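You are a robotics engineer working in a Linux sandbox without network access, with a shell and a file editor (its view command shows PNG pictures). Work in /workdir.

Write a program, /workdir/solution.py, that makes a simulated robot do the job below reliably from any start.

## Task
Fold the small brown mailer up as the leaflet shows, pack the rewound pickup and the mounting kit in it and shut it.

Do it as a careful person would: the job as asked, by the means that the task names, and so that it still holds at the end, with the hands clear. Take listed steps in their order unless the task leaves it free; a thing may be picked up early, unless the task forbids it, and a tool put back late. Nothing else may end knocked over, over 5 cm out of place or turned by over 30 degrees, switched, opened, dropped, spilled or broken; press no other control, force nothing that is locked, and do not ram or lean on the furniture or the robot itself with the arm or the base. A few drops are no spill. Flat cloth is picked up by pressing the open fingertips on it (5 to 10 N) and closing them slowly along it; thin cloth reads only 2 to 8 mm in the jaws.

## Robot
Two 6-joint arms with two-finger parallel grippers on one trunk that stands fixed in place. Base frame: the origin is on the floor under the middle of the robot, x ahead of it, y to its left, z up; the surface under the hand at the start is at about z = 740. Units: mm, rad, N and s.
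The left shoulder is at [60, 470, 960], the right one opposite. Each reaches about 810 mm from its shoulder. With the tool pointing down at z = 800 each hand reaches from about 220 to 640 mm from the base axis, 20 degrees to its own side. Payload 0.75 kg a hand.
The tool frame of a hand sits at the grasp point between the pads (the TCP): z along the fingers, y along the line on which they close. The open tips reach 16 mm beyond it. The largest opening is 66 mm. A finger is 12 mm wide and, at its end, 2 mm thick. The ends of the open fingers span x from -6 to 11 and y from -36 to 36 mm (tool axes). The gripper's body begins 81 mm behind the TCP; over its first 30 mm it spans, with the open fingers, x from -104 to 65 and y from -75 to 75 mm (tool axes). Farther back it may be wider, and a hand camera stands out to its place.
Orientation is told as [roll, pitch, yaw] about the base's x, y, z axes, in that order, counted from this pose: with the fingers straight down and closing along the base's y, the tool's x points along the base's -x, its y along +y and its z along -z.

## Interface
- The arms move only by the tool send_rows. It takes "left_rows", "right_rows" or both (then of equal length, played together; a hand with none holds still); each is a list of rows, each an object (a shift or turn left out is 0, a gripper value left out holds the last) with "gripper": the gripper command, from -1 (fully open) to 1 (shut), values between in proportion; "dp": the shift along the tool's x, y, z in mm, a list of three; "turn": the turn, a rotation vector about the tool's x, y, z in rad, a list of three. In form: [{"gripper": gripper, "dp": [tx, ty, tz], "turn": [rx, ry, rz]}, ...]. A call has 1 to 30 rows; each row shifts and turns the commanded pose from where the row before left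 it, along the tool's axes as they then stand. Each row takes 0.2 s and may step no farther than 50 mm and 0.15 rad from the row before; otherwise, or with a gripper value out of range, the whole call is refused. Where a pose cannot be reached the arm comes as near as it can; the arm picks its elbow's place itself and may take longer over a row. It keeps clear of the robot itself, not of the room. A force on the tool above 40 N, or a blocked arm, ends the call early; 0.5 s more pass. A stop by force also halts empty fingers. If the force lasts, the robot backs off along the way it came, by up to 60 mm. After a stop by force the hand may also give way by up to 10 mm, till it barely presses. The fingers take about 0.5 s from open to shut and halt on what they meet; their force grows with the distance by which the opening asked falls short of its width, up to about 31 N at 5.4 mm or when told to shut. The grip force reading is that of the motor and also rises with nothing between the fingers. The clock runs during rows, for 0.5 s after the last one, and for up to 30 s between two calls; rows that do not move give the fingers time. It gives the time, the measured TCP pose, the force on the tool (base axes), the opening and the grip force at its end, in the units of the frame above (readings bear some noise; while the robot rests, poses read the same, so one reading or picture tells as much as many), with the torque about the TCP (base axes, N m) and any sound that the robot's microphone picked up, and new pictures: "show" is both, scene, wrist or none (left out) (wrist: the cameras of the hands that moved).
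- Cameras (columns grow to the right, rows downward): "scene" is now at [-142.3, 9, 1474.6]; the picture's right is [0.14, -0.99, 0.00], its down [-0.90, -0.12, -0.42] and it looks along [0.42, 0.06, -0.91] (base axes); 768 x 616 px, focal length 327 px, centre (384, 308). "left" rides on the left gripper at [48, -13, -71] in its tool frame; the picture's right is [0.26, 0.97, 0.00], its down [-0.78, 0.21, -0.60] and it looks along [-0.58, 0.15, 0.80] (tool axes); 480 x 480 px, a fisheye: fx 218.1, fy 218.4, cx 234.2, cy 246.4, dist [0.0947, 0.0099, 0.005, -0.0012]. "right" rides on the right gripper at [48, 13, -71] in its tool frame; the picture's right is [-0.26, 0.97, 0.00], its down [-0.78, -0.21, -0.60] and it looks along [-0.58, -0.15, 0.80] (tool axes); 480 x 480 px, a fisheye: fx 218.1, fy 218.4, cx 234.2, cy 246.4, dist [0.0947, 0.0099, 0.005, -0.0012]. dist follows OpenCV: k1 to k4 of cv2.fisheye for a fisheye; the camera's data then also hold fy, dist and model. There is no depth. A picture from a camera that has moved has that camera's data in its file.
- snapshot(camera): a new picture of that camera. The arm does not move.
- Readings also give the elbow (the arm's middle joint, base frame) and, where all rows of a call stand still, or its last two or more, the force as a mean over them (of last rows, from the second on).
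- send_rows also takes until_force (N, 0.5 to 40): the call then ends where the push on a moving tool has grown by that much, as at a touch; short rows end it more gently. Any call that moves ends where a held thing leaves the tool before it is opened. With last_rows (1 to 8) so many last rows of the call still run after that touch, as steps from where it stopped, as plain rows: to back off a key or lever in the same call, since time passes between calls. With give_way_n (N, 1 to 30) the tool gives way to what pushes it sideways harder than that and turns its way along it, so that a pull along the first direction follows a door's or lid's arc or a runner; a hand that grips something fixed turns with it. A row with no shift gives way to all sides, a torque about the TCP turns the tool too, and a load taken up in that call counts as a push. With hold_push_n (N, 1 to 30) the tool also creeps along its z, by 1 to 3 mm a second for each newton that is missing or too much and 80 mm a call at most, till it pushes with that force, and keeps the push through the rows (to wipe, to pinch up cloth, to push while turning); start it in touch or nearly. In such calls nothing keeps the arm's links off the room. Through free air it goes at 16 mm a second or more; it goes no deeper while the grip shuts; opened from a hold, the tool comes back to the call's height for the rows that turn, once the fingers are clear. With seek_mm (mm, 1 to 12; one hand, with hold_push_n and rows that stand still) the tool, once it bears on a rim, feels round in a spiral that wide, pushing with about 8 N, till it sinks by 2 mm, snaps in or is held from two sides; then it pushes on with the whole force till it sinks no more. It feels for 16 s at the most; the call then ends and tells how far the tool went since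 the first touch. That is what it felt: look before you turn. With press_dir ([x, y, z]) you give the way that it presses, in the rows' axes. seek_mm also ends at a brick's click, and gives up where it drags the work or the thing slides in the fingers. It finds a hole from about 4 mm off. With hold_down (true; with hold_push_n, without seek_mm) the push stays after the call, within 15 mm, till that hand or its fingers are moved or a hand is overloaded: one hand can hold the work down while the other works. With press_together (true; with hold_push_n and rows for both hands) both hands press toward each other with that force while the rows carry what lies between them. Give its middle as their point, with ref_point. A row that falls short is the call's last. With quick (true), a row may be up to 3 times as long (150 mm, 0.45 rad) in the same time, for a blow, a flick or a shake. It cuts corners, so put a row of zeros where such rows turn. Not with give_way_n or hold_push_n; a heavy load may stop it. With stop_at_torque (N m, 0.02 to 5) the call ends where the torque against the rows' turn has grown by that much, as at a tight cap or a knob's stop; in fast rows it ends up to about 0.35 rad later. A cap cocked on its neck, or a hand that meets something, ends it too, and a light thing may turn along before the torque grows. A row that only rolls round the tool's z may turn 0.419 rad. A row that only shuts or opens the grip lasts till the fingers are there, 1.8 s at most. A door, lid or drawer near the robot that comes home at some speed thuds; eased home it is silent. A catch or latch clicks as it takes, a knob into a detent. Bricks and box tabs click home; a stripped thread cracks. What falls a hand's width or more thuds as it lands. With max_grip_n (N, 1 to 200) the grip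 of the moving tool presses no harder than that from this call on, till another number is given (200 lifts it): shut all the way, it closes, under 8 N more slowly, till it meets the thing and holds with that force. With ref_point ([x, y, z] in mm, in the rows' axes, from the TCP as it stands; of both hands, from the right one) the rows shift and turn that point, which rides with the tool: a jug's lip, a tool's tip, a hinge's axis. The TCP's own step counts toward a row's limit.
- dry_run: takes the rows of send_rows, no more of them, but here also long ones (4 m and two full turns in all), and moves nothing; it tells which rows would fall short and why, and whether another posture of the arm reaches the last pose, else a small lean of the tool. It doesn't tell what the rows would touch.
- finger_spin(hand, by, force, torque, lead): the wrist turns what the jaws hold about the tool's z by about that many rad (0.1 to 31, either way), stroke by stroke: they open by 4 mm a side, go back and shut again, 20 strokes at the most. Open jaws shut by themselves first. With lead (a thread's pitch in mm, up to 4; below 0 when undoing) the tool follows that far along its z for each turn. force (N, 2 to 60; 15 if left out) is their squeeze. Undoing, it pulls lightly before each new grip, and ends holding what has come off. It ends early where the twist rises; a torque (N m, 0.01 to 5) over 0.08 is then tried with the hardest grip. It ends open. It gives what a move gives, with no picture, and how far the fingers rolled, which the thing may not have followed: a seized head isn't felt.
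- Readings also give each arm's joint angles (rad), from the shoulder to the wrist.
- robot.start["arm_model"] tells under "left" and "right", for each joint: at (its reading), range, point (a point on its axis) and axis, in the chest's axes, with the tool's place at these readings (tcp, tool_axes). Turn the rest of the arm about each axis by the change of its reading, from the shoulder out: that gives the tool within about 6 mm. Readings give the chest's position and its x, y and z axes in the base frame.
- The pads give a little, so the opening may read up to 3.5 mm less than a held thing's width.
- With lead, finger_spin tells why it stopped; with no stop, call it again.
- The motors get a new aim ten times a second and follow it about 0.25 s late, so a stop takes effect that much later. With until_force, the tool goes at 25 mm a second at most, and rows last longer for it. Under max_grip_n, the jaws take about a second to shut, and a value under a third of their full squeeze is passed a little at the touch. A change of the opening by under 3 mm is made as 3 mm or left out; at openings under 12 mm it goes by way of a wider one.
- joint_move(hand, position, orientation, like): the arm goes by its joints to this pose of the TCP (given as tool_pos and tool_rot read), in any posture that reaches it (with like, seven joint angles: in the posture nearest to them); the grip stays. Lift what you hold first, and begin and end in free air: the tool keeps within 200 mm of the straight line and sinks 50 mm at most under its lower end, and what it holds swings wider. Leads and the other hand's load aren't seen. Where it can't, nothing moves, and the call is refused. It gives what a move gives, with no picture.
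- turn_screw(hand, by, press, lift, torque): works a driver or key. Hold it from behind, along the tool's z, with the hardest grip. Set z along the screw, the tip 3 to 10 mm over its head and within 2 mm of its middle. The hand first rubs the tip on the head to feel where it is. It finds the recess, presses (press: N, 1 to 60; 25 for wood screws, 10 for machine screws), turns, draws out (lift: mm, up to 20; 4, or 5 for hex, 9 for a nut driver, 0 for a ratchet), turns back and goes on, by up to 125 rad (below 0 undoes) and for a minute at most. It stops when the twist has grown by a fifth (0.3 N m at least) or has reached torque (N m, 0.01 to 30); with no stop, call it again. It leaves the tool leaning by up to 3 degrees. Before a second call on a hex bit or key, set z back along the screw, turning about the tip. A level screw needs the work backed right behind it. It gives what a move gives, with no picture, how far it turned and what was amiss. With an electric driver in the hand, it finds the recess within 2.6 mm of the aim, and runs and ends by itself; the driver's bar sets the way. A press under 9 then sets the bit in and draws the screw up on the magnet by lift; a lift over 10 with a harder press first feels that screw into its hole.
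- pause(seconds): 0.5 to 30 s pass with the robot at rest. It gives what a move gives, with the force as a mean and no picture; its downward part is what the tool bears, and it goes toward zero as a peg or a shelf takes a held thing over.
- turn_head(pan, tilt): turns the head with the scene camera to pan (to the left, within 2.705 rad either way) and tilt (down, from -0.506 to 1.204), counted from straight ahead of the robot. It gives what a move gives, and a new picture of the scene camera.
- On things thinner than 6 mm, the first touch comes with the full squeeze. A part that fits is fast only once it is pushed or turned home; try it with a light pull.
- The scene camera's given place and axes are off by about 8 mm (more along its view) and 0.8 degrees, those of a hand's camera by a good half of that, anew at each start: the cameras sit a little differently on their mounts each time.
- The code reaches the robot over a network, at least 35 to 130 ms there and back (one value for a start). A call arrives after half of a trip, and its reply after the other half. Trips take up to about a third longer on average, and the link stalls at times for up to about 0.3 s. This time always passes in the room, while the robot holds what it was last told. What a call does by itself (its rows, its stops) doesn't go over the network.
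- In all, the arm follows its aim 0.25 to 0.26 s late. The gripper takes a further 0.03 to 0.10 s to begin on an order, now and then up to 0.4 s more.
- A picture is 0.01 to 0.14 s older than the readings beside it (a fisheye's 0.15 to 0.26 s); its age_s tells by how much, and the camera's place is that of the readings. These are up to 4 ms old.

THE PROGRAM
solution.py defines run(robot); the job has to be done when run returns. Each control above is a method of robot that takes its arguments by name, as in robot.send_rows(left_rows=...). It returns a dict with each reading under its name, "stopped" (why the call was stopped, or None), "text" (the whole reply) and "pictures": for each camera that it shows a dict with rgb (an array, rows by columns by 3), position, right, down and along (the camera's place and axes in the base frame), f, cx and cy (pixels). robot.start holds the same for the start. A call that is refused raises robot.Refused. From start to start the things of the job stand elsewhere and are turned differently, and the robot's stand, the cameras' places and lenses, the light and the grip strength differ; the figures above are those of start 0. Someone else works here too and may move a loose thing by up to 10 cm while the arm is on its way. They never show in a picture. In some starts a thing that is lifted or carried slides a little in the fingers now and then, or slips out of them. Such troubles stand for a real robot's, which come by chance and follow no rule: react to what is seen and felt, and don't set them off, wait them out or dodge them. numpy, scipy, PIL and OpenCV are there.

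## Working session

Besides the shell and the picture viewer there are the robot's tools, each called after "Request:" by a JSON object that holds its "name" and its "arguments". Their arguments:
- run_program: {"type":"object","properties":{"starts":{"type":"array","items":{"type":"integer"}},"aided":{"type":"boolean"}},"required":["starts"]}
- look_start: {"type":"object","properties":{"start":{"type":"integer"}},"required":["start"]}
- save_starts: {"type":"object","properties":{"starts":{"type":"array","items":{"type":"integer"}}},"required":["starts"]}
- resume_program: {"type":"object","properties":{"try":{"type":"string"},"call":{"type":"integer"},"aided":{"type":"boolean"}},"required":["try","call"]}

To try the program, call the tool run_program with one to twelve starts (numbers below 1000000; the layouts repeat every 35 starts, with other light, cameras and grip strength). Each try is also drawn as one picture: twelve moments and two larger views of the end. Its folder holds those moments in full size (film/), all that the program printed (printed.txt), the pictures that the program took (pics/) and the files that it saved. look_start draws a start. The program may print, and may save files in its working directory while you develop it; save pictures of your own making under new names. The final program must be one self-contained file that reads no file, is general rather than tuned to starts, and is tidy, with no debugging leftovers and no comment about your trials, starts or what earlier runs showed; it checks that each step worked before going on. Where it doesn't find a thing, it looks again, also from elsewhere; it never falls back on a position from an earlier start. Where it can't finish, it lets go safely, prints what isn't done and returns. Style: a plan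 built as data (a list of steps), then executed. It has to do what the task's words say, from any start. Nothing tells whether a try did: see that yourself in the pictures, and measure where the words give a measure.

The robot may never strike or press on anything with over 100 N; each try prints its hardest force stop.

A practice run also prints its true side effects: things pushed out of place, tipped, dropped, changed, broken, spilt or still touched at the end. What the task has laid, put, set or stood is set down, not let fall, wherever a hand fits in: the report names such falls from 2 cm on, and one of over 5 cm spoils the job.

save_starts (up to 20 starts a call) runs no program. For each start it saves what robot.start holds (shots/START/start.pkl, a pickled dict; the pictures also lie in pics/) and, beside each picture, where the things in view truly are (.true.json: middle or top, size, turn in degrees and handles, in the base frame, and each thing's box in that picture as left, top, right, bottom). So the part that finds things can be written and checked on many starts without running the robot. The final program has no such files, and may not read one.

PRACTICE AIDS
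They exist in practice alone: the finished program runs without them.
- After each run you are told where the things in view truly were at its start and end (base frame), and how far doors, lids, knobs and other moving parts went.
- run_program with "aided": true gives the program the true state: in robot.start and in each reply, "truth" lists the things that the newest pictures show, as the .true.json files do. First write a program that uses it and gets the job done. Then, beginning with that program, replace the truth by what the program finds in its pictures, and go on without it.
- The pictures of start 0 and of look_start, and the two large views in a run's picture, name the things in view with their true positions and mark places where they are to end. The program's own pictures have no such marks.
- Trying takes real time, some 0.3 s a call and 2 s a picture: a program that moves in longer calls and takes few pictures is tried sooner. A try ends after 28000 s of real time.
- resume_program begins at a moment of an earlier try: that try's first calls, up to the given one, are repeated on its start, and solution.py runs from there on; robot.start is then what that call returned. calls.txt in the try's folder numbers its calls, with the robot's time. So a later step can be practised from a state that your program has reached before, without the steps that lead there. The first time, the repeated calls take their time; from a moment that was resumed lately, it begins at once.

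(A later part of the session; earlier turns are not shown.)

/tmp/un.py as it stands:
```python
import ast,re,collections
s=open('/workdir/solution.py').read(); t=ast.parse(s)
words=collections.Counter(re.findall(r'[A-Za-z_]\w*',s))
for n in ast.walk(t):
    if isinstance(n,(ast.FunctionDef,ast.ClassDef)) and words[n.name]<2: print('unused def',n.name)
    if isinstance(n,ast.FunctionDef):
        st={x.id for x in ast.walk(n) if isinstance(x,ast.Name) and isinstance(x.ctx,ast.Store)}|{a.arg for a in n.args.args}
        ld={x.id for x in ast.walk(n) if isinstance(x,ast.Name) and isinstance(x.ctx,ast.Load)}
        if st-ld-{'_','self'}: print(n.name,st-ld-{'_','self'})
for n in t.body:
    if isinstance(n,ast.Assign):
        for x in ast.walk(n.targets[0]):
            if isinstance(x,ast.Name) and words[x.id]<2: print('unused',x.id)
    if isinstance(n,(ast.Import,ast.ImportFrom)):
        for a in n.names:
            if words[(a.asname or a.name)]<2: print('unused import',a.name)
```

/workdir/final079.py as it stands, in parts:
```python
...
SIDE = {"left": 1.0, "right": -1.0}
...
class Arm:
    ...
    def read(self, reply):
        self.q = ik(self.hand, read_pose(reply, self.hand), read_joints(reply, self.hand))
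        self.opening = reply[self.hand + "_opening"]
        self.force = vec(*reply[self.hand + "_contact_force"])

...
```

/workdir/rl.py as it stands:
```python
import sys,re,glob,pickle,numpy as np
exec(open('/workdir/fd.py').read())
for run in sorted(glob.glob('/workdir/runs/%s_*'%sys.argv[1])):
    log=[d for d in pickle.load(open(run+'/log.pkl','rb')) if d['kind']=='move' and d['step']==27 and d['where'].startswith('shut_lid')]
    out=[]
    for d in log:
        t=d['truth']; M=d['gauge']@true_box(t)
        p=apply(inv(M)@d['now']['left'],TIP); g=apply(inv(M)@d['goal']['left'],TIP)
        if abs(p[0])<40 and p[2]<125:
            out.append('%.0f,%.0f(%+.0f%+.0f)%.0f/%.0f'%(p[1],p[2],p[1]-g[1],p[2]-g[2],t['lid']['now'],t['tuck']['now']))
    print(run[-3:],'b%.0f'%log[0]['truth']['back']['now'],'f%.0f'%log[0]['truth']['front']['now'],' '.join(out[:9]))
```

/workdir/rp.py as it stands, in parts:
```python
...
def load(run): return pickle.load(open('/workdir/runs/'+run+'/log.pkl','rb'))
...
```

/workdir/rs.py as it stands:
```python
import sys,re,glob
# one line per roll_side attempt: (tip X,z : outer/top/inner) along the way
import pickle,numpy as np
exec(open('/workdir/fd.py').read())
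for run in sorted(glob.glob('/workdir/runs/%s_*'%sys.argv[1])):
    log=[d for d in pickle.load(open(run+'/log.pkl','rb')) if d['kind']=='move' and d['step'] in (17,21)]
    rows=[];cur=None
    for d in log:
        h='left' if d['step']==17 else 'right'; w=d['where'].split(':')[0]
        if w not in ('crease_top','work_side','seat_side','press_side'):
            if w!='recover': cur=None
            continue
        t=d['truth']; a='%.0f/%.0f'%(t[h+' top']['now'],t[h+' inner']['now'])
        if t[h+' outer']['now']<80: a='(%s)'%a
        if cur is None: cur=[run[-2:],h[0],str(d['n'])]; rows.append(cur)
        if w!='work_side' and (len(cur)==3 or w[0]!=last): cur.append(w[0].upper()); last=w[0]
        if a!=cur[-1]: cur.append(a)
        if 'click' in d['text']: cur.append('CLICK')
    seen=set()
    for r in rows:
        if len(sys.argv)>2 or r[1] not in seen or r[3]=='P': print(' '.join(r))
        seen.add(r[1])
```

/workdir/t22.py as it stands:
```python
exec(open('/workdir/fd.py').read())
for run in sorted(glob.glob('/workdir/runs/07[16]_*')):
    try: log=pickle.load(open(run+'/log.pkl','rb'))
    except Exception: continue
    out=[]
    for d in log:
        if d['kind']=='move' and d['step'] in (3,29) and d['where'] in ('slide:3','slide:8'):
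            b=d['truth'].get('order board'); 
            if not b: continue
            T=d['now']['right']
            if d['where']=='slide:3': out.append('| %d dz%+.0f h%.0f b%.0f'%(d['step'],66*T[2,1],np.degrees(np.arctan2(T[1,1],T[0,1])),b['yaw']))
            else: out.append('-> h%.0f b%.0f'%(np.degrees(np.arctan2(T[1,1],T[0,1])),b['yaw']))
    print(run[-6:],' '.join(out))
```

Request:
{"name": "run_program", "arguments": {"starts": [113,115,117,122,126,134,137,139], "aided": true}}

```text
start 113: the program ran to its end; ended at 1252 s after 693 calls; force stops 1, the hardest at 42 N; side effects: none; picture: runs/080_start113/film.png
truly, at the start (base frame, mm): small brown mailer middle [281.0, 155.0, 741.0], turned -93.0 degrees; rewound pickup middle [384.0, -156.0, 756.0], turned 121.0 degrees; small brown mailer inside top [285.0, 155.0, 743.0], turned -93.0 degrees; mounting kit middle [313.0, -198.0, 756.0], turned 121.0 degrees; small brown mailer back wall middle [362.0, 151.0, 741.0], turned to -0.0 degrees (shut 90.0, open 0.0); small brown mailer left back ear middle [366.0, 253.0, 741.0], turned to 0.0 degrees (shut 90.0, open 0.0); small brown mailer left lid wing middle [446.0, 240.0, 741.0], turned to 0.0 degrees (shut 90.0, open 0.0); small brown mailer lid middle [441.0, 147.0, 741.0], turned to -0.0 degrees (shut 90.0, open 0.0); small brown mailer left outer wall middle [287.0, 268.0, 741.0], turned to -0.0 degrees (shut 90.0, open 0.0); small brown mailer left wall top middle [288.0, 301.0, 741.0], turned to -0.0 degrees (shut 90.0, open 0.0); small brown mailer left inner wall middle [290.0, 332.0, 741.0], turned to -0.0 degrees (shut 90.0, open 0.0); small brown mailer right back ear middle [355.0, 49.0, 741.0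], turned to 0.0 degrees (shut 90.0, open 0.0); small brown mailer tuck flap middle [517.0, 143.0, 741.0], turned to -0.0 degrees (shut 90.0, open 0.0); small brown mailer right lid wing middle [437.0, 53.0, 741.0], turned to 0.0 degrees (shut 90.0, open 0.0); small brown mailer left front ear middle [207.0, 261.0, 741.0], turned to -0.0 degrees (shut 90.0, open 0.0); small brown mailer front wall middle [200.0, 159.0, 741.0], turned to 0.0 degrees (shut 90.0, open 0.0)
truly, at the end (base frame, mm): red band t-shirt middle [627.0, -373.0, 777.0], its own corners (two of the hem, then the upper outer ends) [[686.0, -347.0, 741.0], [636.0, -394.0, 741.0], [522.0, -361.0, 745.0], [601.0, -332.0, 741.0]], the middle of its top edge [616.0, -359.0, 816.0], 16% lying open; order board middle [345.0, -175.0, 744.0], turned 121.0 degrees; small brown mailer left wall top middle [351.0, 119.0, 800.0], turned to 91.1 degrees (shut 90.0, open 0.0); small brown mailer left outer wall middle [351.0, 122.0, 771.0], turned to 89.5 degrees (shut 90.0, open 0.0); small brown mailer left inner wall middle [351.0, 115.0, 772.0], turned to 88.2 degrees (shut 90.0, open 0.0)
truly, parts that move: small brown mailer back wall turns from 90 (shut) to 0 (open) degrees: -0 at the start, -0 to 145.9 on the way, 91.2 at the end; small brown mailer left back ear turns from 90 (shut) to 0 (open) degrees: 0 at the start, -36.8 to 145.3 on the way, 89.5 at the end; small brown mailer left lid wing turns from 90 (shut) to 0 (open) degrees: 0 at the start, 0 to 154 on the way, 91.4 at the end; small brown mailer lid turns from 90 (shut) to 0 (open) degrees: -0 at the start, -3.2 to 91.5 on the way, 91.5 at the end; small brown mailer left outer wall turns from 90 (shut) to 0 (open) degrees: -0 at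 the start, -0 to 91.7 on the way, 89.5 at the end; small brown mailer left wall top turns from 90 (shut) to 0 (open) degrees: -0 at the start, -0.2 to 97.2 on the way, 91.1 at the end; small brown mailer left inner wall turns from 90 (shut) to 0 (open) degrees: -0 at the start, -0 to 106.8 on the way, 88.2 at the end; small brown mailer right back ear turns from 90 (shut) to 0 (open) degrees: 0 at the start, -26.2 to 148.1 on the way, 89.5 at the end

start 115: the program ran to its end; ended at 1228 s after 676 calls; force stops 0; side effects: none; picture: runs/080_start115/film.png
truly, at the start (base frame, mm): small brown mailer middle [280.0, 57.0, 741.0], turned -51.0 degrees; rewound pickup middle [325.0, -245.0, 756.0], turned -127.0 degrees; small brown mailer inside top [283.0, 59.0, 743.0], turned -51.0 degrees; mounting kit middle [390.0, -295.0, 756.0], turned -127.0 degrees; small brown mailer right back ear middle [406.0, 26.0, 741.0], turned to 0.0 degrees (shut 90.0, open 0.0); small brown mailer right outer wall middle [350.0, -32.0, 741.0], turned to -0.0 degrees (shut 90.0, open 0.0); small brown mailer back wall middle [343.0, 107.0, 741.0], turned to -0.0 degrees (shut 90.0, open 0.0); small brown mailer right wall top middle [371.0, -57.0, 741.0], turned to -0.0 degrees (shut 90.0, open 0.0); small brown mailer right inner wall middle [390.0, -82.0, 741.0], turned to -0.0 degrees (shut 90.0, open 0.0); small brown mailer right front ear middle [281.0, -73.0, 741.0], turned to -0.0 degrees (shut 90.0, open 0.0); small brown mailer right lid wing middle [464.0, 84.0, 741.0], turned to 0.0 degrees (shut 90.0, open 0.0); small brown mailer front wall middle [217.0, 6.0, 741.0], turned to 0.0 degrees (shut 90.0, open 0.0); small brown mailer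 lid middle [405.0, 157.0, 741.0], turned to -0.0 degrees (shut 90.0, open 0.0); small brown mailer left back ear middle [278.0, 186.0, 741.0], turned to 0.0 degrees (shut 90.0, open 0.0); order board middle [360.0, -272.0, 744.0], turned -127.0 degrees; small brown mailer left outer wall middle [209.0, 145.0, 741.0], turned to -0.0 degrees (shut 90.0, open 0.0)
truly, at the end (base frame, mm): order board middle [360.0, -270.0, 744.0], turned -128.0 degrees; red band t-shirt middle [627.0, -473.0, 777.0], its own corners (two of the hem, then the upper outer ends) [[686.0, -447.0, 741.0], [636.0, -494.0, 741.0], [522.0, -461.0, 745.0], [601.0, -432.0, 741.0]], the middle of its top edge [615.0, -459.0, 816.0], 16% lying open; small brown mailer left wall top middle [359.0, 99.0, 801.0], turned to 85.7 degrees (shut 90.0, open 0.0); blue shorts middle [664.0, 647.0, 771.0], its own corners (two of the hem, then the upper outer ends) [[631.0, 594.0, 741.0], [731.0, 555.0, 741.0], [733.0, 731.0, 741.0], [602.0, 674.0, 742.0]], the middle of its top edge [579.0, 732.0, 741.0], 20% lying open; small brown mailer left outer wall middle [359.0, 102.0, 771.0], turned to 89.5 degrees (shut 90.0, open 0.0); small brown mailer left inner wall middle [359.0, 95.0, 772.0], turned to 93.5 degrees (shut 90.0, open 0.0)
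truly, parts that move: small brown mailer right back ear turns from 90 (shut) to 0 (open) degrees: 0 at the start, -26.8 to 148.2 on the way, 89.5 at the end; small brown mailer right outer wall turns from 90 (shut) to 0 (open) degrees: -0 at the start, -2.8 to 90.5 on the way, 89.6 at the end; small brown mailer back wall turns from 90 (shut) to 0 (open) degrees: -0 at the start, -0 to 146.1 on the way, 91.2 at the end; small brown mailer right wall top turns from 90 (shut) to 0 (open) degrees: -0 at the start, -0.3 to 97.9 on the way, 81.5 at the end; small brown mailer right inner wall turns from 90 (shut) to 0 (open) degrees: -0 at the start, -0 to 102.3 on the way, 97.7 at the end; small brown mailer right front ear turns from 90 (shut) to 0 (open) degrees: -0 at the start, -28.1 to 142.1 on the way, 89.4 at the end; small brown mailer right lid wing turns from 90 (shut) to 0 (open) degrees: 0 at the start, 0 to 153.1 on the way, 91.1 at the end; small brown mailer front wall turns from 90 (shut) to 0 (open) degrees: 0 at the start, 0 to 146.4 on the way, 89.3 at the end

start 117: the program ran to its end; ended at 1315 s after 704 calls; force stops 0; side effects: none; picture: runs/080_start117/film.png
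truly, at the start (base frame, mm): small brown mailer middle [280.0, 304.0, 741.0], turned -90.0 degrees; rewound pickup middle [360.0, 23.0, 756.0], turned -174.0 degrees; small brown mailer inside top [284.0, 304.0, 743.0], turned -90.0 degrees; mounting kit middle [369.0, -58.0, 756.0], turned -174.0 degrees; small brown mailer left back ear middle [360.0, 406.0, 741.0], turned to 0.0 degrees (shut 90.0, open 0.0); order board middle [365.0, -20.0, 744.0], turned -174.0 degrees; small brown mailer left lid wing middle [442.0, 397.0, 741.0], turned to 0.0 degrees (shut 90.0, open 0.0); small brown mailer left wall top middle [281.0, 450.0, 741.0], turned to -0.0 degrees (shut 90.0, open 0.0); small brown mailer left outer wall middle [281.0, 417.0, 741.0], turned to -0.0 degrees (shut 90.0, open 0.0); small brown mailer left inner wall middle [281.0, 482.0, 741.0], turned to -0.0 degrees (shut 90.0, open 0.0); small brown mailer right inner wall middle [280.0, 127.0, 741.0], turned to -0.0 degrees (shut 90.0, open 0.0); small brown mailer back wall middle [362.0, 304.0, 741.0], turned to -0.0 degrees (shut 90.0, open 0.0); small brown mailer right wall top middle [280.0, 159.0, 741.0], turned to -0.0 degrees (shut 90.0, open 0.0); small brown mailer lid middle [441.0, 304.0, 741.0], turned to -0.0 degrees (shut 90.0, open 0.0); small brown mailer left front ear middle [201.0, 407.0, 741.0], turned to -0.0 degrees (shut 90.0, open 0.0); small brown mailer right outer wall middle [280.0, 191.0, 741.0], turned to -0.0 degrees (shut 90.0, open 0.0)
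truly, at the end (base frame, mm): small brown mailer inside top [379.0, 198.0, 743.0], turned -93.0 degrees; small brown mailer left wall top middle [379.0, 279.0, 801.0], turned to 83.7 degrees (shut 90.0, open 0.0); small brown mailer left outer wall middle [379.0, 282.0, 771.0], turned to 89.6 degrees (shut 90.0, open 0.0); small brown mailer left inner wall middle [378.0, 275.0, 773.0], turned to 95.6 degrees (shut 90.0, open 0.0); small brown mailer lid middle [376.0, 199.0, 798.0], turned to 91.5 degrees (shut 90.0, open 0.0); small brown mailer front wall middle [323.0, 201.0, 771.0], turned to 89.3 degrees (shut 90.0, open 0.0); small brown mailer right wall top middle [372.0, 118.0, 801.0], turned to 85.4 degrees (shut 90.0, open 0.0); small brown mailer right lid wing middle [373.0, 127.0, 777.0], turned to 90.8 degrees (shut 90.0, open 0.0); red band t-shirt middle [627.0, -273.0, 777.0], its own corners (two of the hem, then the upper outer ends) [[686.0, -247.0, 741.0], [636.0, -294.0, 741.0], [522.0, -261.0, 745.0], [601.0, -232.0, 741.0]], the middle of its top edge [615.0, -259.0, 816.0], 16% lying open; small brown mailer right inner wall middle [372.0, 122.0, 772.0], turned to 93.9 degrees (shut 90.0, open 0.0); small brown mailer right outer wall middle [371.0, 115.0, 771.0], turned to 89.5 degrees (shut 90.0, open 0.0)
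truly, parts that move: small brown mailer left back ear turns from 90 (shut) to 0 (open) degrees: 0 at the start, -38.2 to 146.6 on the way, 89.5 at the end; small brown mailer left lid wing turns from 90 (shut) to 0 (open) degrees: 0 at the start, 0 to 152.9 on the way, 90.8 at the end; small brown mailer left wall top turns from 90 (shut) to 0 (open) degrees: -0 at the start, -0.7 to 98.4 on the way, 83.7 at the end; small brown mailer left outer wall turns from 90 (shut) to 0 (open) degrees: -0 at the start, -0 to 91 on the way, 89.6 at the end; small brown mailer left inner wall turns from 90 (shut) to 0 (open) degrees: -0 at the start, -0 to 102.3 on the way, 95.6 at the end; small brown mailer right inner wall turns from 90 (shut) to 0 (open) degrees: -0 at the start, -0 to 108.7 on the way, 93.9 at the end; small brown mailer back wall turns from 90 (shut) to 0 (open) degrees: -0 at the start, -0 to 146.5 on the way, 91.1 at the end; small brown mailer right wall top turns from 90 (shut) to 0 (open) degrees: -0 at the start, -0.5 to 98.4 on the way, 85.4 at the end

start 122: the program ran to its end; ended at 1227 s after 700 calls; force stops 0; side effects: none; picture: runs/080_start122/film.png
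truly, at the start (base frame, mm): small brown mailer middle [395.0, 322.0, 741.0], turned -99.0 degrees; rewound pickup middle [420.0, -123.0, 756.0], turned -11.0 degrees; small brown mailer inside top [399.0, 322.0, 743.0], turned -99.0 degrees; mounting kit middle [436.0, -43.0, 756.0], turned -11.0 degrees; small brown mailer left outer wall middle [412.0, 434.0, 741.0], turned to -0.0 degrees (shut 90.0, open 0.0); order board middle [429.0, -80.0, 744.0], turned -11.0 degrees; small brown mailer left wall top middle [417.0, 466.0, 741.0], turned to -0.0 degrees (shut 90.0, open 0.0); small brown mailer left front ear middle [332.0, 435.0, 741.0], turned to -0.0 degrees (shut 90.0, open 0.0); small brown mailer left back ear middle [489.0, 411.0, 741.0], turned to 0.0 degrees (shut 90.0, open 0.0); small brown mailer right inner wall middle [369.0, 146.0, 741.0], turned to -0.0 degrees (shut 90.0, open 0.0); small brown mailer left inner wall middle [422.0, 498.0, 741.0], turned to -0.0 degrees (shut 90.0, open 0.0); small brown mailer front wall middle [316.0, 334.0, 741.0], turned to 0.0 degrees (shut 90.0, open 0.0); small brown mailer back wall middle [476.0, 310.0, 741.0], turned to -0.0 degrees (shut 90.0, open 0.0); small brown mailer right wall top middle [374.0, 178.0, 741.0], turned to -0.0 degrees (shut 90.0, open 0.0); small brown mailer left lid wing middle [568.0, 390.0, 741.0], turned to 0.0 degrees (shut 90.0, open 0.0); small brown mailer lid middle [554.0, 298.0, 741.0], turned to -0.0 degrees (shut 90.0, open 0.0)
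truly, at the end (base frame, mm): small brown mailer inside top [359.0, 138.0, 743.0], turned -90.0 degrees; small brown mailer left wall top middle [355.0, 218.0, 801.0], turned to 82.0 degrees (shut 90.0, open 0.0); small brown mailer left outer wall middle [355.0, 221.0, 771.0], turned to 89.6 degrees (shut 90.0, open 0.0); small brown mailer left inner wall middle [355.0, 214.0, 773.0], turned to 97.2 degrees (shut 90.0, open 0.0); small brown mailer lid middle [355.0, 138.0, 798.0], turned to 91.5 degrees (shut 90.0, open 0.0); small brown mailer front wall middle [303.0, 138.0, 771.0], turned to 89.3 degrees (shut 90.0, open 0.0); small brown mailer back wall middle [406.0, 137.0, 771.0], turned to 91.1 degrees (shut 90.0, open 0.0)
truly, parts that move: small brown mailer left outer wall turns from 90 (shut) to 0 (open) degrees: -0 at the start, -0 to 90.5 on the way, 89.6 at the end; small brown mailer left wall top turns from 90 (shut) to 0 (open) degrees: -0 at the start, -0.1 to 98.1 on the way, 82 at the end; small brown mailer left front ear turns from 90 (shut) to 0 (open) degrees: -0 at the start, -39.2 to 145.6 on the way, 89.4 at the end; small brown mailer left back ear turns from 90 (shut) to 0 (open) degrees: 0 at the start, -39 to 145 on the way, 89.5 at the end; small brown mailer right inner wall turns from 90 (shut) to 0 (open) degrees: -0 at the start, -0 to 107.1 on the way, 94.9 at the end; small brown mailer left inner wall turns from 90 (shut) to 0 (open) degrees: -0 at the start, -0 to 109.6 on the way, 97.2 at the end; small brown mailer front wall turns from 90 (shut) to 0 (open) degrees: 0 at the start, 0 to 146.8 on the way, 89.3 at the end; small brown mailer back wall turns from 90 (shut) to 0 (open) degrees: -0 at the start, -0 to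 146.3 on the way, 91.1 at the end

start 126: the program ran to its end; ended at 1235 s after 699 calls; force stops 0; side effects: none; picture: runs/080_start126/film.png
truly, at the start (base frame, mm): small brown mailer middle [376.0, 239.0, 741.0], turned -105.0 degrees; rewound pickup middle [422.0, -69.0, 756.0], turned -110.0 degrees; small brown mailer inside top [380.0, 238.0, 743.0], turned -105.0 degrees; mounting kit middle [499.0, -97.0, 756.0], turned -110.0 degrees; small brown mailer front wall middle [298.0, 260.0, 741.0], turned to 0.0 degrees (shut 90.0, open 0.0); small brown mailer left front ear middle [326.0, 358.0, 741.0], turned to -0.0 degrees (shut 90.0, open 0.0); small brown mailer left outer wall middle [405.0, 348.0, 741.0], turned to -0.0 degrees (shut 90.0, open 0.0); small brown mailer left wall top middle [414.0, 379.0, 741.0], turned to -0.0 degrees (shut 90.0, open 0.0); small brown mailer back wall middle [454.0, 217.0, 741.0], turned to -0.0 degrees (shut 90.0, open 0.0); small brown mailer left back ear middle [479.0, 317.0, 741.0], turned to 0.0 degrees (shut 90.0, open 0.0); small brown mailer left inner wall middle [422.0, 410.0, 741.0], turned to -0.0 degrees (shut 90.0, open 0.0); small brown mailer right front ear middle [272.0, 160.0, 741.0], turned to -0.0 degrees (shut 90.0, open 0.0); small brown mailer right outer wall middle [347.0, 129.0, 741.0], turned to -0.0 degrees (shut 90.0, open 0.0); small brown mailer right back ear middle [426.0, 119.0, 741.0], turned to 0.0 degrees (shut 90.0, open 0.0); small brown mailer right wall top middle [338.0, 98.0, 741.0], turned to -0.0 degrees (shut 90.0, open 0.0); small brown mailer left lid wing middle [555.0, 287.0, 741.0], turned to 0.0 degrees (shut 90.0, open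 0.0)
truly, at the end (base frame, mm): small brown mailer inside top [372.0, 137.0, 743.0], turned -93.0 degrees; small brown mailer left wall top middle [372.0, 217.0, 801.0], turned to 83.7 degrees (shut 90.0, open 0.0); small brown mailer left outer wall middle [372.0, 220.0, 771.0], turned to 89.6 degrees (shut 90.0, open 0.0); small brown mailer left inner wall middle [372.0, 213.0, 773.0], turned to 95.5 degrees (shut 90.0, open 0.0); small brown mailer lid middle [369.0, 137.0, 798.0], turned to 91.5 degrees (shut 90.0, open 0.0); small brown mailer front wall middle [317.0, 139.0, 771.0], turned to 89.3 degrees (shut 90.0, open 0.0)
truly, parts that move: small brown mailer front wall turns from 90 (shut) to 0 (open) degrees: 0 at the start, 0 to 146.8 on the way, 89.3 at the end; small brown mailer left front ear turns from 90 (shut) to 0 (open) degrees: -0 at the start, -39.2 to 140.7 on the way, 89.4 at the end; small brown mailer left outer wall turns from 90 (shut) to 0 (open) degrees: -0 at the start, -0 to 90.9 on the way, 89.6 at the end; small brown mailer left wall top turns from 90 (shut) to 0 (open) degrees: -0 at the start, -0 to 93.7 on the way, 83.7 at the end; small brown mailer back wall turns from 90 (shut) to 0 (open) degrees: -0 at the start, -0 to 146.2 on the way, 91.1 at the end; small brown mailer left back ear turns from 90 (shut) to 0 (open) degrees: 0 at the start, -37.2 to 144.2 on the way, 89.5 at the end; small brown mailer left inner wall turns from 90 (shut) to 0 (open) degrees: -0 at the start, -0 to 106.1 on the way, 95.5 at the end; small brown mailer right front ear turns from 90 (shut) to 0 (open) degrees: -0 at the start, -29.9 to 141 on the way, 89.4 at the end

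start 134: the program ran to its end; ended at 1252 s after 693 calls; force stops 0; side effects: none; picture: runs/080_start134/film.png
truly, at the start (base frame, mm): small brown mailer middle [369.0, 263.0, 741.0], turned -96.0 degrees; rewound pickup middle [384.0, -191.0, 756.0], turned -27.0 degrees; small brown mailer inside top [373.0, 262.0, 743.0], turned -96.0 degrees; mounting kit middle [422.0, -118.0, 756.0], turned -27.0 degrees; small brown mailer left outer wall middle [381.0, 375.0, 741.0], turned to -0.0 degrees (shut 90.0, open 0.0); small brown mailer left back ear middle [459.0, 356.0, 741.0], turned to 0.0 degrees (shut 90.0, open 0.0); small brown mailer left wall top middle [385.0, 408.0, 741.0], turned to -0.0 degrees (shut 90.0, open 0.0); small brown mailer left front ear middle [301.0, 373.0, 741.0], turned to -0.0 degrees (shut 90.0, open 0.0); small brown mailer back wall middle [449.0, 254.0, 741.0], turned to -0.0 degrees (shut 90.0, open 0.0); small brown mailer front wall middle [288.0, 272.0, 741.0], turned to 0.0 degrees (shut 90.0, open 0.0); small brown mailer left inner wall middle [388.0, 440.0, 741.0], turned to -0.0 degrees (shut 90.0, open 0.0); small brown mailer left lid wing middle [539.0, 338.0, 741.0], turned to 0.0 degrees (shut 90.0, open 0.0); small brown mailer lid middle [528.0, 245.0, 741.0], turned to -0.0 degrees (shut 90.0, open 0.0); small brown mailer right outer wall middle [356.0, 150.0, 741.0], turned to -0.0 degrees (shut 90.0, open 0.0); small brown mailer right back ear middle [436.0, 152.0, 741.0], turned to 0.0 degrees (shut 90.0, open 0.0); small brown mailer right front ear middle [278.0, 170.0, 741.0], turned to -0.0 degrees (shut 90.0, open 0.0)
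truly, at the end (base frame, mm): small brown mailer inside top [372.0, 67.0, 743.0], turned -94.0 degrees; small brown mailer left wall top middle [373.0, 147.0, 801.0], turned to 85.0 degrees (shut 90.0, open 0.0); small brown mailer left outer wall middle [373.0, 151.0, 771.0], turned to 89.5 degrees (shut 90.0, open 0.0); small brown mailer left inner wall middle [373.0, 143.0, 772.0], turned to 94.2 degrees (shut 90.0, open 0.0); order board middle [411.0, -155.0, 744.0], turned -26.0 degrees; small brown mailer lid middle [368.0, 67.0, 798.0], turned to 91.5 degrees (shut 90.0, open 0.0)
truly, parts that move: small brown mailer left outer wall turns from 90 (shut) to 0 (open) degrees: -0 at the start, -0 to 91.4 on the way, 89.5 at the end; small brown mailer left back ear turns from 90 (shut) to 0 (open) degrees: 0 at the start, -37.3 to 144.2 on the way, 89.5 at the end; small brown mailer left wall top turns from 90 (shut) to 0 (open) degrees: -0 at the start, -0.4 to 97.9 on the way, 85 at the end; small brown mailer left front ear turns from 90 (shut) to 0 (open) degrees: -0 at the start, -39.3 to 142.3 on the way, 89.4 at the end; small brown mailer back wall turns from 90 (shut) to 0 (open) degrees: -0 at the start, -0 to 145.8 on the way, 91.1 at the end; small brown mailer front wall turns from 90 (shut) to 0 (open) degrees: 0 at the start, 0 to 146.4 on the way, 89.3 at the end; small brown mailer left inner wall turns from 90 (shut) to 0 (open) degrees: -0 at the start, -0 to 103.9 on the way, 94.2 at the end; small brown mailer left lid wing turns from 90 (shut) to 0 (open) degrees: 0 at the start, 0 to 150.2 on the way, 89.2 at the end

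start 137: the program ran to its end; ended at 1223 s after 668 calls; force stops 0; side effects: none; picture: runs/080_start137/film.png
truly, at the start (base frame, mm): small brown mailer middle [403.0, 312.0, 741.0], turned -108.0 degrees; rewound pickup middle [344.0, -105.0, 756.0], turned -3.0 degrees; small brown mailer inside top [407.0, 310.0, 743.0], turned -108.0 degrees; mounting kit middle [348.0, -23.0, 756.0], turned -3.0 degrees; order board middle [346.0, -61.0, 744.0], turned -3.0 degrees; small brown mailer left front ear middle [359.0, 434.0, 741.0], turned to -0.0 degrees (shut 90.0, open 0.0); small brown mailer front wall middle [326.0, 337.0, 741.0], turned to 0.0 degrees (shut 90.0, open 0.0); small brown mailer left outer wall middle [438.0, 419.0, 741.0], turned to -0.0 degrees (shut 90.0, open 0.0); small brown mailer right inner wall middle [347.0, 143.0, 741.0], turned to -0.0 degrees (shut 90.0, open 0.0); small brown mailer left wall top middle [449.0, 450.0, 741.0], turned to -0.0 degrees (shut 90.0, open 0.0); small brown mailer left inner wall middle [459.0, 480.0, 741.0], turned to -0.0 degrees (shut 90.0, open 0.0); small brown mailer right wall top middle [357.0, 173.0, 741.0], turned to -0.0 degrees (shut 90.0, open 0.0); small brown mailer left back ear middle [511.0, 384.0, 741.0], turned to 0.0 degrees (shut 90.0, open 0.0); small brown mailer back wall middle [480.0, 286.0, 741.0], turned to -0.0 degrees (shut 90.0, open 0.0); small brown mailer right front ear middle [295.0, 239.0, 741.0], turned to -0.0 degrees (shut 90.0, open 0.0); small brown mailer right outer wall middle [368.0, 204.0, 741.0], turned to -0.0 degrees (shut 90.0, open 0.0)
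truly, at the end (base frame, mm): small brown mailer inside top [371.0, 154.0, 743.0], turned -93.0 degrees; small brown mailer left wall top middle [372.0, 234.0, 801.0], turned to 85.3 degrees (shut 90.0, open 0.0); small brown mailer left outer wall middle [373.0, 237.0, 771.0], turned to 89.5 degrees (shut 90.0, open 0.0); small brown mailer left inner wall middle [372.0, 230.0, 772.0], turned to 94.0 degrees (shut 90.0, open 0.0); small brown mailer lid middle [368.0, 154.0, 798.0], turned to 91.5 degrees (shut 90.0, open 0.0); small brown mailer front wall middle [316.0, 157.0, 771.0], turned to 89.3 degrees (shut 90.0, open 0.0); small brown mailer right wall top middle [363.0, 74.0, 801.0], turned to 86.9 degrees (shut 90.0, open 0.0); small brown mailer right lid wing middle [364.0, 82.0, 777.0], turned to 90.1 degrees (shut 90.0, open 0.0); small brown mailer right inner wall middle [363.0, 78.0, 772.0], turned to 92.4 degrees (shut 90.0, open 0.0)
truly, parts that move: small brown mailer left front ear turns from 90 (shut) to 0 (open) degrees: -0 at the start, -38.6 to 144.1 on the way, 89.4 at the end; small brown mailer front wall turns from 90 (shut) to 0 (open) degrees: 0 at the start, 0 to 147 on the way, 89.3 at the end; small brown mailer left outer wall turns from 90 (shut) to 0 (open) degrees: -0 at the start, -0 to 90.9 on the way, 89.5 at the end; small brown mailer right inner wall turns from 90 (shut) to 0 (open) degrees: -0 at the start, -0 to 104.2 on the way, 92.4 at the end; small brown mailer left wall top turns from 90 (shut) to 0 (open) degrees: -0 at the start, -0.1 to 97.8 on the way, 85.3 at the end; small brown mailer left inner wall turns from 90 (shut) to 0 (open) degrees: -0 at the start, -0 to 102.2 on the way, 94 at the end; small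 brown mailer right wall top turns from 90 (shut) to 0 (open) degrees: -0 at the start, -0.6 to 98.4 on the way, 86.9 at the end; small brown mailer left back ear turns from 90 (shut) to 0 (open) degrees: 0 at the start, -39 to 143.5 on the way, 89.5 at the end

start 139: the program ran to its end; ended at 1221 s after 674 calls; force stops 0; side effects: none; picture: runs/080_start139/film.png
truly, at the start (base frame, mm): small brown mailer middle [287.0, 180.0, 741.0], turned -66.0 degrees; rewound pickup middle [351.0, -185.0, 756.0], turned 3.0 degrees; small brown mailer inside top [291.0, 181.0, 743.0], turned -66.0 degrees; mounting kit middle [347.0, -103.0, 756.0], turned 3.0 degrees; small brown mailer left lid wing middle [395.0, 331.0, 741.0], turned to 0.0 degrees (shut 90.0, open 0.0); small brown mailer lid middle [434.0, 246.0, 741.0], turned to -0.0 degrees (shut 90.0, open 0.0); small brown mailer left back ear middle [318.0, 306.0, 741.0], turned to 0.0 degrees (shut 90.0, open 0.0); small brown mailer tuck flap middle [502.0, 277.0, 741.0], turned to -0.0 degrees (shut 90.0, open 0.0); small brown mailer back wall middle [361.0, 213.0, 741.0], turned to -0.0 degrees (shut 90.0, open 0.0); order board middle [349.0, -141.0, 744.0], turned 3.0 degrees; small brown mailer right lid wing middle [472.0, 161.0, 741.0], turned to 0.0 degrees (shut 90.0, open 0.0); small brown mailer right inner wall middle [360.0, 18.0, 741.0], turned to -0.0 degrees (shut 90.0, open 0.0); small brown mailer left outer wall middle [241.0, 283.0, 741.0], turned to -0.0 degrees (shut 90.0, open 0.0); small brown mailer left wall top middle [227.0, 313.0, 741.0], turned to -0.0 degrees (shut 90.0, open 0.0); small brown mailer right wall top middle [347.0, 47.0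, 741.0], turned to -0.0 degrees (shut 90.0, open 0.0); small brown mailer right back ear middle [402.0, 119.0, 741.0], turned to 0.0 degrees (shut 90.0, open 0.0)
truly, at the end (base frame, mm): small brown mailer inside top [383.0, 75.0, 743.0], turned -92.0 degrees; small brown mailer left wall top middle [382.0, 155.0, 801.0], turned to 82.4 degrees (shut 90.0, open 0.0); small brown mailer left outer wall middle [382.0, 158.0, 771.0], turned to 89.6 degrees (shut 90.0, open 0.0); red band t-shirt middle [627.0, -323.0, 777.0], its own corners (two of the hem, then the upper outer ends) [[686.0, -297.0, 741.0], [636.0, -344.0, 741.0], [522.0, -311.0, 745.0], [601.0, -282.0, 741.0]], the middle of its top edge [615.0, -309.0, 816.0], 16% lying open; small brown mailer left inner wall middle [382.0, 151.0, 773.0], turned to 96.8 degrees (shut 90.0, open 0.0); order board middle [354.0, -139.0, 744.0], turned 3.0 degrees; small brown mailer lid middle [379.0, 75.0, 798.0], turned to 91.5 degrees (shut 90.0, open 0.0); small brown mailer front wall middle [327.0, 77.0, 771.0], turned to 89.3 degrees (shut 90.0, open 0.0)
truly, parts that move: small brown mailer left lid wing turns from 90 (shut) to 0 (open) degrees: 0 at the start, 0 to 155.5 on the way, 92.6 at the end; small brown mailer lid turns from 90 (shut) to 0 (open) degrees: -0 at the start, -3.9 to 91.5 on the way, 91.5 at the end; small brown mailer left back ear turns from 90 (shut) to 0 (open) degrees: 0 at the start, -38.3 to 144.9 on the way, 89.5 at the end; small brown mailer tuck flap turns from 90 (shut) to 0 (open) degrees: -0 at the start, -0 to 114.6 on the way, 88.1 at the end; small brown mailer back wall turns from 90 (shut) to 0 (open) degrees: -0 at the start, -0 to 146.1 on the way, 91.1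 at the end; small brown mailer right lid wing turns from 90 (shut) to 0 (open) degrees: 0 at the start, 0 to 155.5 on the way, 92.5 at the end; small brown mailer right inner wall turns from 90 (shut) to 0 (open) degrees: -0 at the start, -0 to 106.6 on the way, 89.9 at the end; small brown mailer left outer wall turns from 90 (shut) to 0 (open) degrees: -0 at the start, -0 to 92.4 on the way, 89.6 at the end
```

```bash
cd /workdir; grep -E '^(XX|!!.*force|-- END)' runs/080_*/out.txt | cut -c1-220; sed -i "s/07\[16\]_/080_/" t22.py; python3 t22.py; python3 rs.py 080 | cut -c1-130; python3 rl.py 080 | cut -c1-150
```

```text
runs/080_start113/out.txt:!! 665 slide:7 stopped in row 4 (right hand): the force on the tool passed its limit at 42 N (the readings are from after the stop); th []
runs/080_start113/out.txt:XX 665 a move was stopped: stopped in row 4 (right hand): the force on the tool passed its limit at 42 N (the readings are from after the stop); the commanded pose is now the measured one
runs/080_start113/out.txt:-- END 693 t 1251.5 kit -27 7 11 0 kup 19 5 11 0
runs/080_start115/out.txt:-- END 676 t 1227.7 kit -22 6 11 0 kup 23 8 11 0
runs/080_start117/out.txt:-- END 704 t 1315.2 kit -25 4 11 0 kup 22 6 11 0
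runs/080_start122/out.txt:-- END 700 t 1226.7 kit -23 8 11 0 kup 30 8 11 0
runs/080_start126/out.txt:-- END 699 t 1235.0 kit -24 4 11 0 kup 25 6 11 0
runs/080_start134/out.txt:-- END 693 t 1252.1 kit -23 4 11 0 kup 30 7 11 0
runs/080_start137/out.txt:-- END 668 t 1222.4 kit -24 8 11 0 kup 21 4 11 0
runs/080_start139/out.txt:-- END 674 t 1220.4 kit -22 5 11 0 kup 26 8 11 0
art113 | 3 dz-0 h121 b121 -> h121 b121 | 29 dz+0 h121 b121 | 29 dz+0 h121 b121 -> h121 b121
art115 | 3 dz+0 h53 b-127 -> h53 b-127 | 29 dz+0 h53 b-127 -> h53 b-128
art117 | 3 dz-0 h-174 b-174 -> h-174 b-169 | 3 dz+0 h-168 b-169 -> h-168 b-168 | 29 dz-0 h-169 b-168 -> h-174 b-171
art122 | 3 dz+0 h171 b-11 -> h171 b-11 | 29 dz-0 h169 b-11 -> h170 b-9
art126 | 3 dz+0 h70 b-110 -> h70 b-112 | 3 dz+0 h68 b-112 -> h68 b-112 | 29 dz+0 h68 b-112 -> h70 b-110
art134 | 3 dz+0 h153 b-27 -> h153 b-25 | 29 dz-0 h155 b-25 -> h153 b-26
art137 | 3 dz-0 h177 b-3 -> h177 b-3 | 29 dz-0 h177 b-3 -> h177 b-3
art139 | 3 dz-0 h-177 b3 -> h-177 b3 | 29 dz-0 h-177 b3 -> h-177 b3
13 l 373 C (-0/28) (3/29) 3/29 12/30 72/31 78/26 81/22 84/16 89/8 (52/21) S (52/21) (77/36) (76/36) (71/36) 72/35 72/51 94/52 97/5
13 r 469 C (-0/27) (2/28) 2/28 14/28 32/28 74/31 97/28 98/28 (58/28) S (58/28) (81/36) (78/34) (74/34) 75/35 78/51 96/50 98/56 70/
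15 l 372 C (3/31) (6/35) 6/34 14/36 39/55 44/58 49/53 93/25 97/24 (57/32) S (57/32) (73/38) (71/38) (64/36) 68/37 77/49 86/58 96/5
15 r 468 C (-0/28) (4/33) 4/33 11/40 28/52 42/54 46/55 92/21 94/16 (55/29) S (55/29) (73/36) (72/37) (65/34) 68/34 80/40 90/47 98/
17 l 403 C (-1/23) (4/27) 4/27 3/26 26/26 65/26 74/26 96/26 98/26 (58/24) S (58/24) (76/28) (76/29) (75/29) (77/30) 73/44 84/61 98
17 r 500 C (-0/22) (3/24) 3/24 17/28 60/28 66/37 73/30 98/23 (58/24) S (58/24) (82/30) (78/30) (72/29) 74/29 85/39 97/44 98/53 74/
22 l 390 C (2/27) (6/31) 6/31 12/35 36/47 50/50 58/44 96/24 98/24 (58/28) S (58/28) (75/34) (75/35) (68/33) 71/33 82/40 91/49 98/5
22 r 496 C (-0/30) (3/31) 3/31 18/35 59/35 65/41 72/32 98/31 (57/30) S (57/30) (75/36) (74/37) (67/36) 68/35 82/42 92/49 98/52 83/
26 l 383 C (2/33) (5/36) 5/36 14/43 28/65 35/66 39/62 90/27 94/24 (55/35) S (55/35) (71/42) (69/42) (62/39) 67/41 80/47 86/57 92/6
26 r 483 C (-1/23) (3/26) 3/26 16/28 57/29 62/40 80/25 98/25 (58/25) S (58/25) (79/30) (80/32) (75/31) 72/30 86/38 95/46 98/52 82/
34 l 384 C (-0/26) (4/30) 4/30 8/29 41/32 65/38 72/35 95/28 98/28 (57/27) S (57/27) (75/33) (75/34) (71/33) (77/35) 69/53 96/52 98
34 r 479 C (5/23) (10/28) 9/28 14/28 41/39 57/40 70/33 98/24 (58/25) S (58/25) (77/30) (74/31) (66/28) 71/28 86/36 92/47 98/52 95/
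37 l 369 C (3/26) (7/29) 7/29 17/32 50/43 60/42 67/36 96/27 98/27 (58/27) S (58/27) (77/33) (73/33) (67/31) 74/32 82/41 90/51 97/5
37 r 464 C (-1/25) (3/27) 3/27 16/30 64/30 63/39 70/33 98/25 (58/26) S (58/26) (80/33) (78/33) (72/32) 74/32 88/36 97/44 98/52 79/
39 l 373 C (-0/27) (2/28) 2/28 12/28 28/28 76/26 80/21 83/15 87/9 (51/21) S (51/21) (76/36) (74/37) (70/35) (76/36) 73/53 96/52 97
39 r 470 C (-0/28) (2/29) 2/29 20/34 46/47 68/38 98/30 97/30 99/30 (58/30) S (58/30) (77/35) (74/36) (68/34) 72/34 86/39 96/47 98/
113 b91 f90 -21,112(-4+3)45/94 -12,101(-3+5)48/116 -12,91(-2+6)54/126 -15,83(-2+6)61/125 -20,80(+4+6)67/118 -30,68(+2+1)78/100 -31,59(+2+3)88/91 -32,5
115 b91 f90 -23,112(-5+3)47/88 -17,103(-8+7)50/103 -16,92(-6+7)58/115 -19,83(-5+6)66/115 -27,80(+2+6)71/103 -27,80(+1+6)71/103 -35,68(+3+1)80/98 -36,6
117 b91 f90 -21,110(-4+2)49/90 -15,101(-4+5)50/110 -15,91(-4+6)57/119 -17,83(-2+6)65/121 -26,79(+3+6)71/104 -35,68(+2+1)80/99 -35,59(+3+3)89/91 -36,56
122 b91 f90 -20,123(-2-0)40/79 -22,111(-5+3)46/89 -12,104(-3+8)47/110 -14,93(-4+8)55/118 -18,84(-4+6)64/119 -25,79(+4+6)70/106 -29,68(+3+1)78/100 -30,
126 b91 f90 -22,124(-3+1)43/73 -24,110(-5+1)49/88 -20,102(-8+6)52/100 -19,91(-7+6)60/111 -22,83(-6+6)67/110 -27,79(+3+5)72/103 -27,79(+3+6)72/103 -34,
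134 b91 f90 -22,112(-4+4)47/92 -13,104(-3+8)48/114 -13,92(-3+8)56/123 -17,85(-3+8)64/124 -25,81(+3+8)69/104 -33,70(+4+3)79/99 -34,59(+3+4)90/90 -34,58
137 b90 f90 -21,125(-3+2)42/74 -25,111(-7+2)49/88 -17,102(-7+6)51/108 -17,91(-6+6)58/118 -20,81(-5+4)67/119 -26,81(+3+8)68/105 -35,67(+1+0)81/98 -35,5
139 b91 f90 -24,111(-5+3)47/88 -17,104(-6+8)49/105 -18,93(-6+8)56/115 -21,84(-5+7)65/114 -27,80(+2+6)71/103 -38,68(+0+2)79/99 -38,60(+1+4)88/92 -38,56
```

```bash
cd /workdir && ./sh_ 080_start113 658 684 140; for r in runs/080_* ; do echo -n "${r: -3} "; grep -E 'slide:[37] r' $r/out.txt | awk '{for(i=1;i<=NF;i++) if($i=="F") printf "%s%.0f ",($2=="slide:3"?"|":""),sqrt($(i+1)^2+$(i+2)^2+$(i+3)^2)}'; echo; done; for r in runs/076_* ; do echo -n "${r: -3} "; grep -E 'slide:[37] r' $r/out.txt | awk '{for(i=1;i<=NF;i++) if($i=="F") printf "%s%.0f ",($2=="slide:3"?"|":""),sqrt($(i+1)^2+$(i+2)^2+$(i+3)^2)}'; echo; done
```

```text
L 658 clear_boards_place:14 sr share 0.96 off -17.6 0.4 -0.0° lw 96/91~3 lt 85/91~4 li 104/88~4 tuck 80/88~22 rw 95/92~3 ri 106/97~3 rt 76/8
  659 park:3 r at 498 -28 187 err 0 -0 -3 F 1 11 -0 op 66 | | 351 18 -89 
S 661 find:5 board scene fit 0.87 at 403 -345 -59 off 1 2 -0 age 0 tilt 0 z 4.0
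  662 shift_board:19 r at 363 46 53 err -0 -1 -2 F 4 -9 3 op 66 | | 351 18 -89 
  663 slide:2 r at 365 45 20 err 2 -2 -3 F -2 2 6 op 66 | | 351 18 -89 
  664 slide:3 r at 363 46 9 err -1 -1 1 F 5 -7 13 op 66 | | 351 18 -89 
!! 665 slide:7  4 (right hand): the force on the tool passed its limit at 42 N (the readings are from after the stop); th []
  665 slide:7 r at 356 46 9 err 50 17 2 F -4 1 1 op 66 | | 351 18 -89 
XX 665 a move was stopped:  4 (right hand): the force on the tool passed its limit at 42 N (the readings are from after the stop)
  671 stand_down:8 r at 361 47 9 err 2 1 0 F -1 -1 -0 op 66 | | 351 18 -89 
  672 stand_down:9 r at 362 48 9 err 3 1 0 F -1 -2 -1 op 66 | | 351 18 -89 
  673 stand_down:10 r at 362 47 99 err 3 0 0 F 1 -2 -9 op 66 | | 351 18 -89 
  675 park:3 r at 497 -27 190 err -0 1 0 F 1 13 -1 op 66 | | 351 18 -89 
S 677 find:5 board scene fit 0.87 at 403 -340 -59 off 1 2 -0 age 0 tilt 0 z 4.0
S 679 find:5 board scene fit 0.87 at 403 -340 -59 off 1 2 -0 age 0 tilt 0 z 4.0
  680 shift_board:19 r at 359 47 54 err 1 -0 -1 F 5 -10 4 op 66 | | 351 18 -89 
  681 slide:2 r at 357 47 22 err -1 -0 -1 F -1 3 5 op 66 | | 351 18 -89 
  682 slide:3 r at 359 47 9 err 1 -0 1 F -1 -0 14 op 66 | | 351 18 -89 
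  683 slide:7 r at 309 33 9 err 6 5 2 F 12 -6 19 op 65 | | 351 18 -89 
  684 slide:7 r at 252 15 9 err 5 5 2 F 14 -7 20 op 65 | | 351 18 -89 
113 |10 15 14 15 |16 4 |14 23 25 24 
115 |7 15 22 |18 11 26 
117 |5 19 17 16 14 14 |13 14 15 |14 24 28 26 27 30 
122 |16 21 20 18 19 |14 24 26 27 31 
126 |4 20 18 15 14 |7 15 |8 24 24 25 27 
134 |8 16 15 15 |5 21 26 27 
137 |9 19 18 16 16 17 |21 29 30 31 32 30 
139 |7 15 14 14 14 |17 29 29 29 30 
100 |19 16 16 14 |26 25 25 26 
101 |17 18 14 15 |25 15 14 |25 13 |25 23 27 27 |25 26 
102 |17 19 18 16 14 13 |25 22 24 24 24 24 
103 |29 22 25 |29 16 14 
104 |11 11 13 8 7 |19 22 23 23 
105 |15 17 16 16 |27 26 27 29 
106 |23 19 17 16 16 12 |27 25 27 28 28 29 
107 |12 14 14 |17 26 30 
108 |21 19 18 16 15 |28 27 29 30 
109 |13 18 16 15 13 |26 25 26 27 26 
110 |22 13 22 22 
t99 |20 15 14 13 |25 14 |25 24 23 24 
```

```bash
cd /workdir && cat > t24.py <<'E'
exec(open('/workdir/fd.py').read())
import collections
F=collections.defaultdict(list)
for run in sorted(glob.glob('/workdir/runs/080_*')+glob.glob('/workdir/runs/076_*')):
    seen={}
    for d in pickle.load(open(run+'/log.pkl','rb')):
        if d['kind']=='move':
            for h in SIDE:
                k=(d['step'],h); f=np.linalg.norm(d[h+'_contact_force'])
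                if f>seen.get(k,(0,))[0]: seen[k]=(f,d['where'])
    for k,v in seen.items(): F[k].append(v)
for k,v in sorted(F.items()):
    v.sort(reverse=True)
    if v[0][0]>32: print(k,' '.join('%.0f %s'%x for x in v[:4]),'median %.0f'%v[len(v)//2][0])
E
python3 t24.py; for s in 113 115; do sed -n '232,266p' runs/079_start$s/calls.txt | awk '{printf "%s:%s:%s ", $1,$2,substr($4,1,4)}'; echo; done; grep -E '^--' runs/080_start113/out.txt | sed -n '10,15p'
```

```text
(2, 'right') 34 calibrate:12 33 calibrate:12 32 calibrate:12 32 calibrate:12 median 30
(4, 'left') 35 slide:7 28 station:29 28 slide:7 27 slide:7 median 24
(5, 'right') 33 calibrate:12 31 calibrate:12 30 calibrate:12 30 calibrate:12 median 28
(6, 'left') 33 calibrate:12 31 calibrate:12 31 calibrate:12 31 calibrate:12 median 28
(10, 'left') 35 scoop:10 34 scoop:10 33 scoop:10 33 scoop:10 median 29
(11, 'left') 36 raise_wall:23 36 raise_wall:23 34 raise_wall:23 34 raise_wall:23 median 30
(16, 'left') 33 scoop:10 31 scoop:10 29 scoop:10 27 scoop:10 median 24
(20, 'right') 33 scoop:10 32 scoop:10 32 scoop:10 32 scoop:10 median 29
(21, 'right') 35 crease_top:18 33 crease_top:20 33 seat_side:11 32 crease_top:18 median 29
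(27, 'left') 32 shut_lid:29 23 shut_lid:31 23 shut_lid:29 23 shut_lid:24 median 22
232:429.9:send 233:431.1:paus 234:431.2:snap 235:431.4:snap 236:433.6:send 237:434.4:send 238:436.1:send 239:437.3:paus 240:437.5:snap 241:437.6:snap 242:439.8:send 243:440.6:send 244:441.5:send 245:442.4:send 246:444.4:send 247:446.2:send 248:447.1:join 249:448.8:send 250:449.6:join 251:450.9:paus 252:451.0:snap 253:452.7:send 254:454.9:send 255:457.4:send 256:458.6:paus 257:458.7:snap 258:458.8:snap 259:461.0:send 260:461.9:send 261:463.5:send 262:464.7:paus 263:464.8:snap 264:464.9:snap 265:467.5:send 266:468.3:send 
232:412.8:send 233:415.9:send 234:417.3:send 235:419.8:send 236:420.6:send 237:422.3:send 238:423.5:paus 239:423.6:snap 240:423.7:snap 241:423.9:snap 242:426.7:send 243:429.9:send 244:432.3:send 245:433.5:paus 246:433.6:snap 247:433.8:snap 248:436.1:send 249:436.9:send 250:438.5:send 251:439.8:paus 252:439.9:snap 253:440.0:snap 254:442.2:send 255:443.0:send 256:444.9:send 257:446.2:send 258:447.0:send 259:448.3:send 260:450.1:send 261:451.0:join 262:452.8:send 263:453.6:join 264:454.9:paus 265:455.0:snap 266:456.7:send 
-- 9 push the blank ahead from call 226 t 407.2
-- 10 bend up the front wall's ear from call 242 t 430.3
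-- 11 raise the front wall from call 276 t 470.4
-- 12 fold in the left front ear from call 297 t 517.8
-- 13 fold in the left back ear from call 310 t 551.0
-- 14 square the back wall from call 322 t 579.6
```

```bash
cd /workdir && cp -r f f081 && ./mk final && python3 /tmp/un.py && awk 'length>120{print FNR}' solution.py && cp solution.py final081.py && diff final079.py solution.py; tail -c 400 solution.py
```

```text
unused def run
1071c1071
<         if math.dist(place[:2], goal[:2]) < within and abs(turn) < 0.2:
---
>         if math.dist(place[:2], goal[:2]) < within and abs(turn) < 0.25 + 0.08 * job.attempt:
1077c1077,1078
<         axes = [aim(vec(-0.1, 0.2, -1), on_table(*place)[:3, 1] * s) for s in (1, -1)]
---
>         along = on_table(*place)[:3, 1]
>         axes = [aim(along * tilt - EZ, along * s) for s in (1, -1) for tilt in (-0.25, 0, 0.25)]
1081c1082
<         A = min(choices, key=lambda A: abs(arm.joints(A)[5]))
---
>         A = min(choices, key=lambda A: abs(arm.joints(A)[5]) + 3 * math.hypot(*A[:2, 2]))
1795a1797,1799
>     """The board turns only while it slides, so a further attempt starts from the side again."""
>     if job.attempt:
>         set_board_aside(job)
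r(setback)
            stand_down(job)
    return trouble


def run(robot):
    job = Job(robot)
    for number, (_, skill, *details) in enumerate(PLAN):
        trouble = carry_out(job, skill, details)
        if trouble:
            print("Gave up: %s. Not done: %s." % (trouble, "; ".join(step[0] for step in PLAN[number:])))
            return
    print("The mailer is folded, packed and shut.")
```

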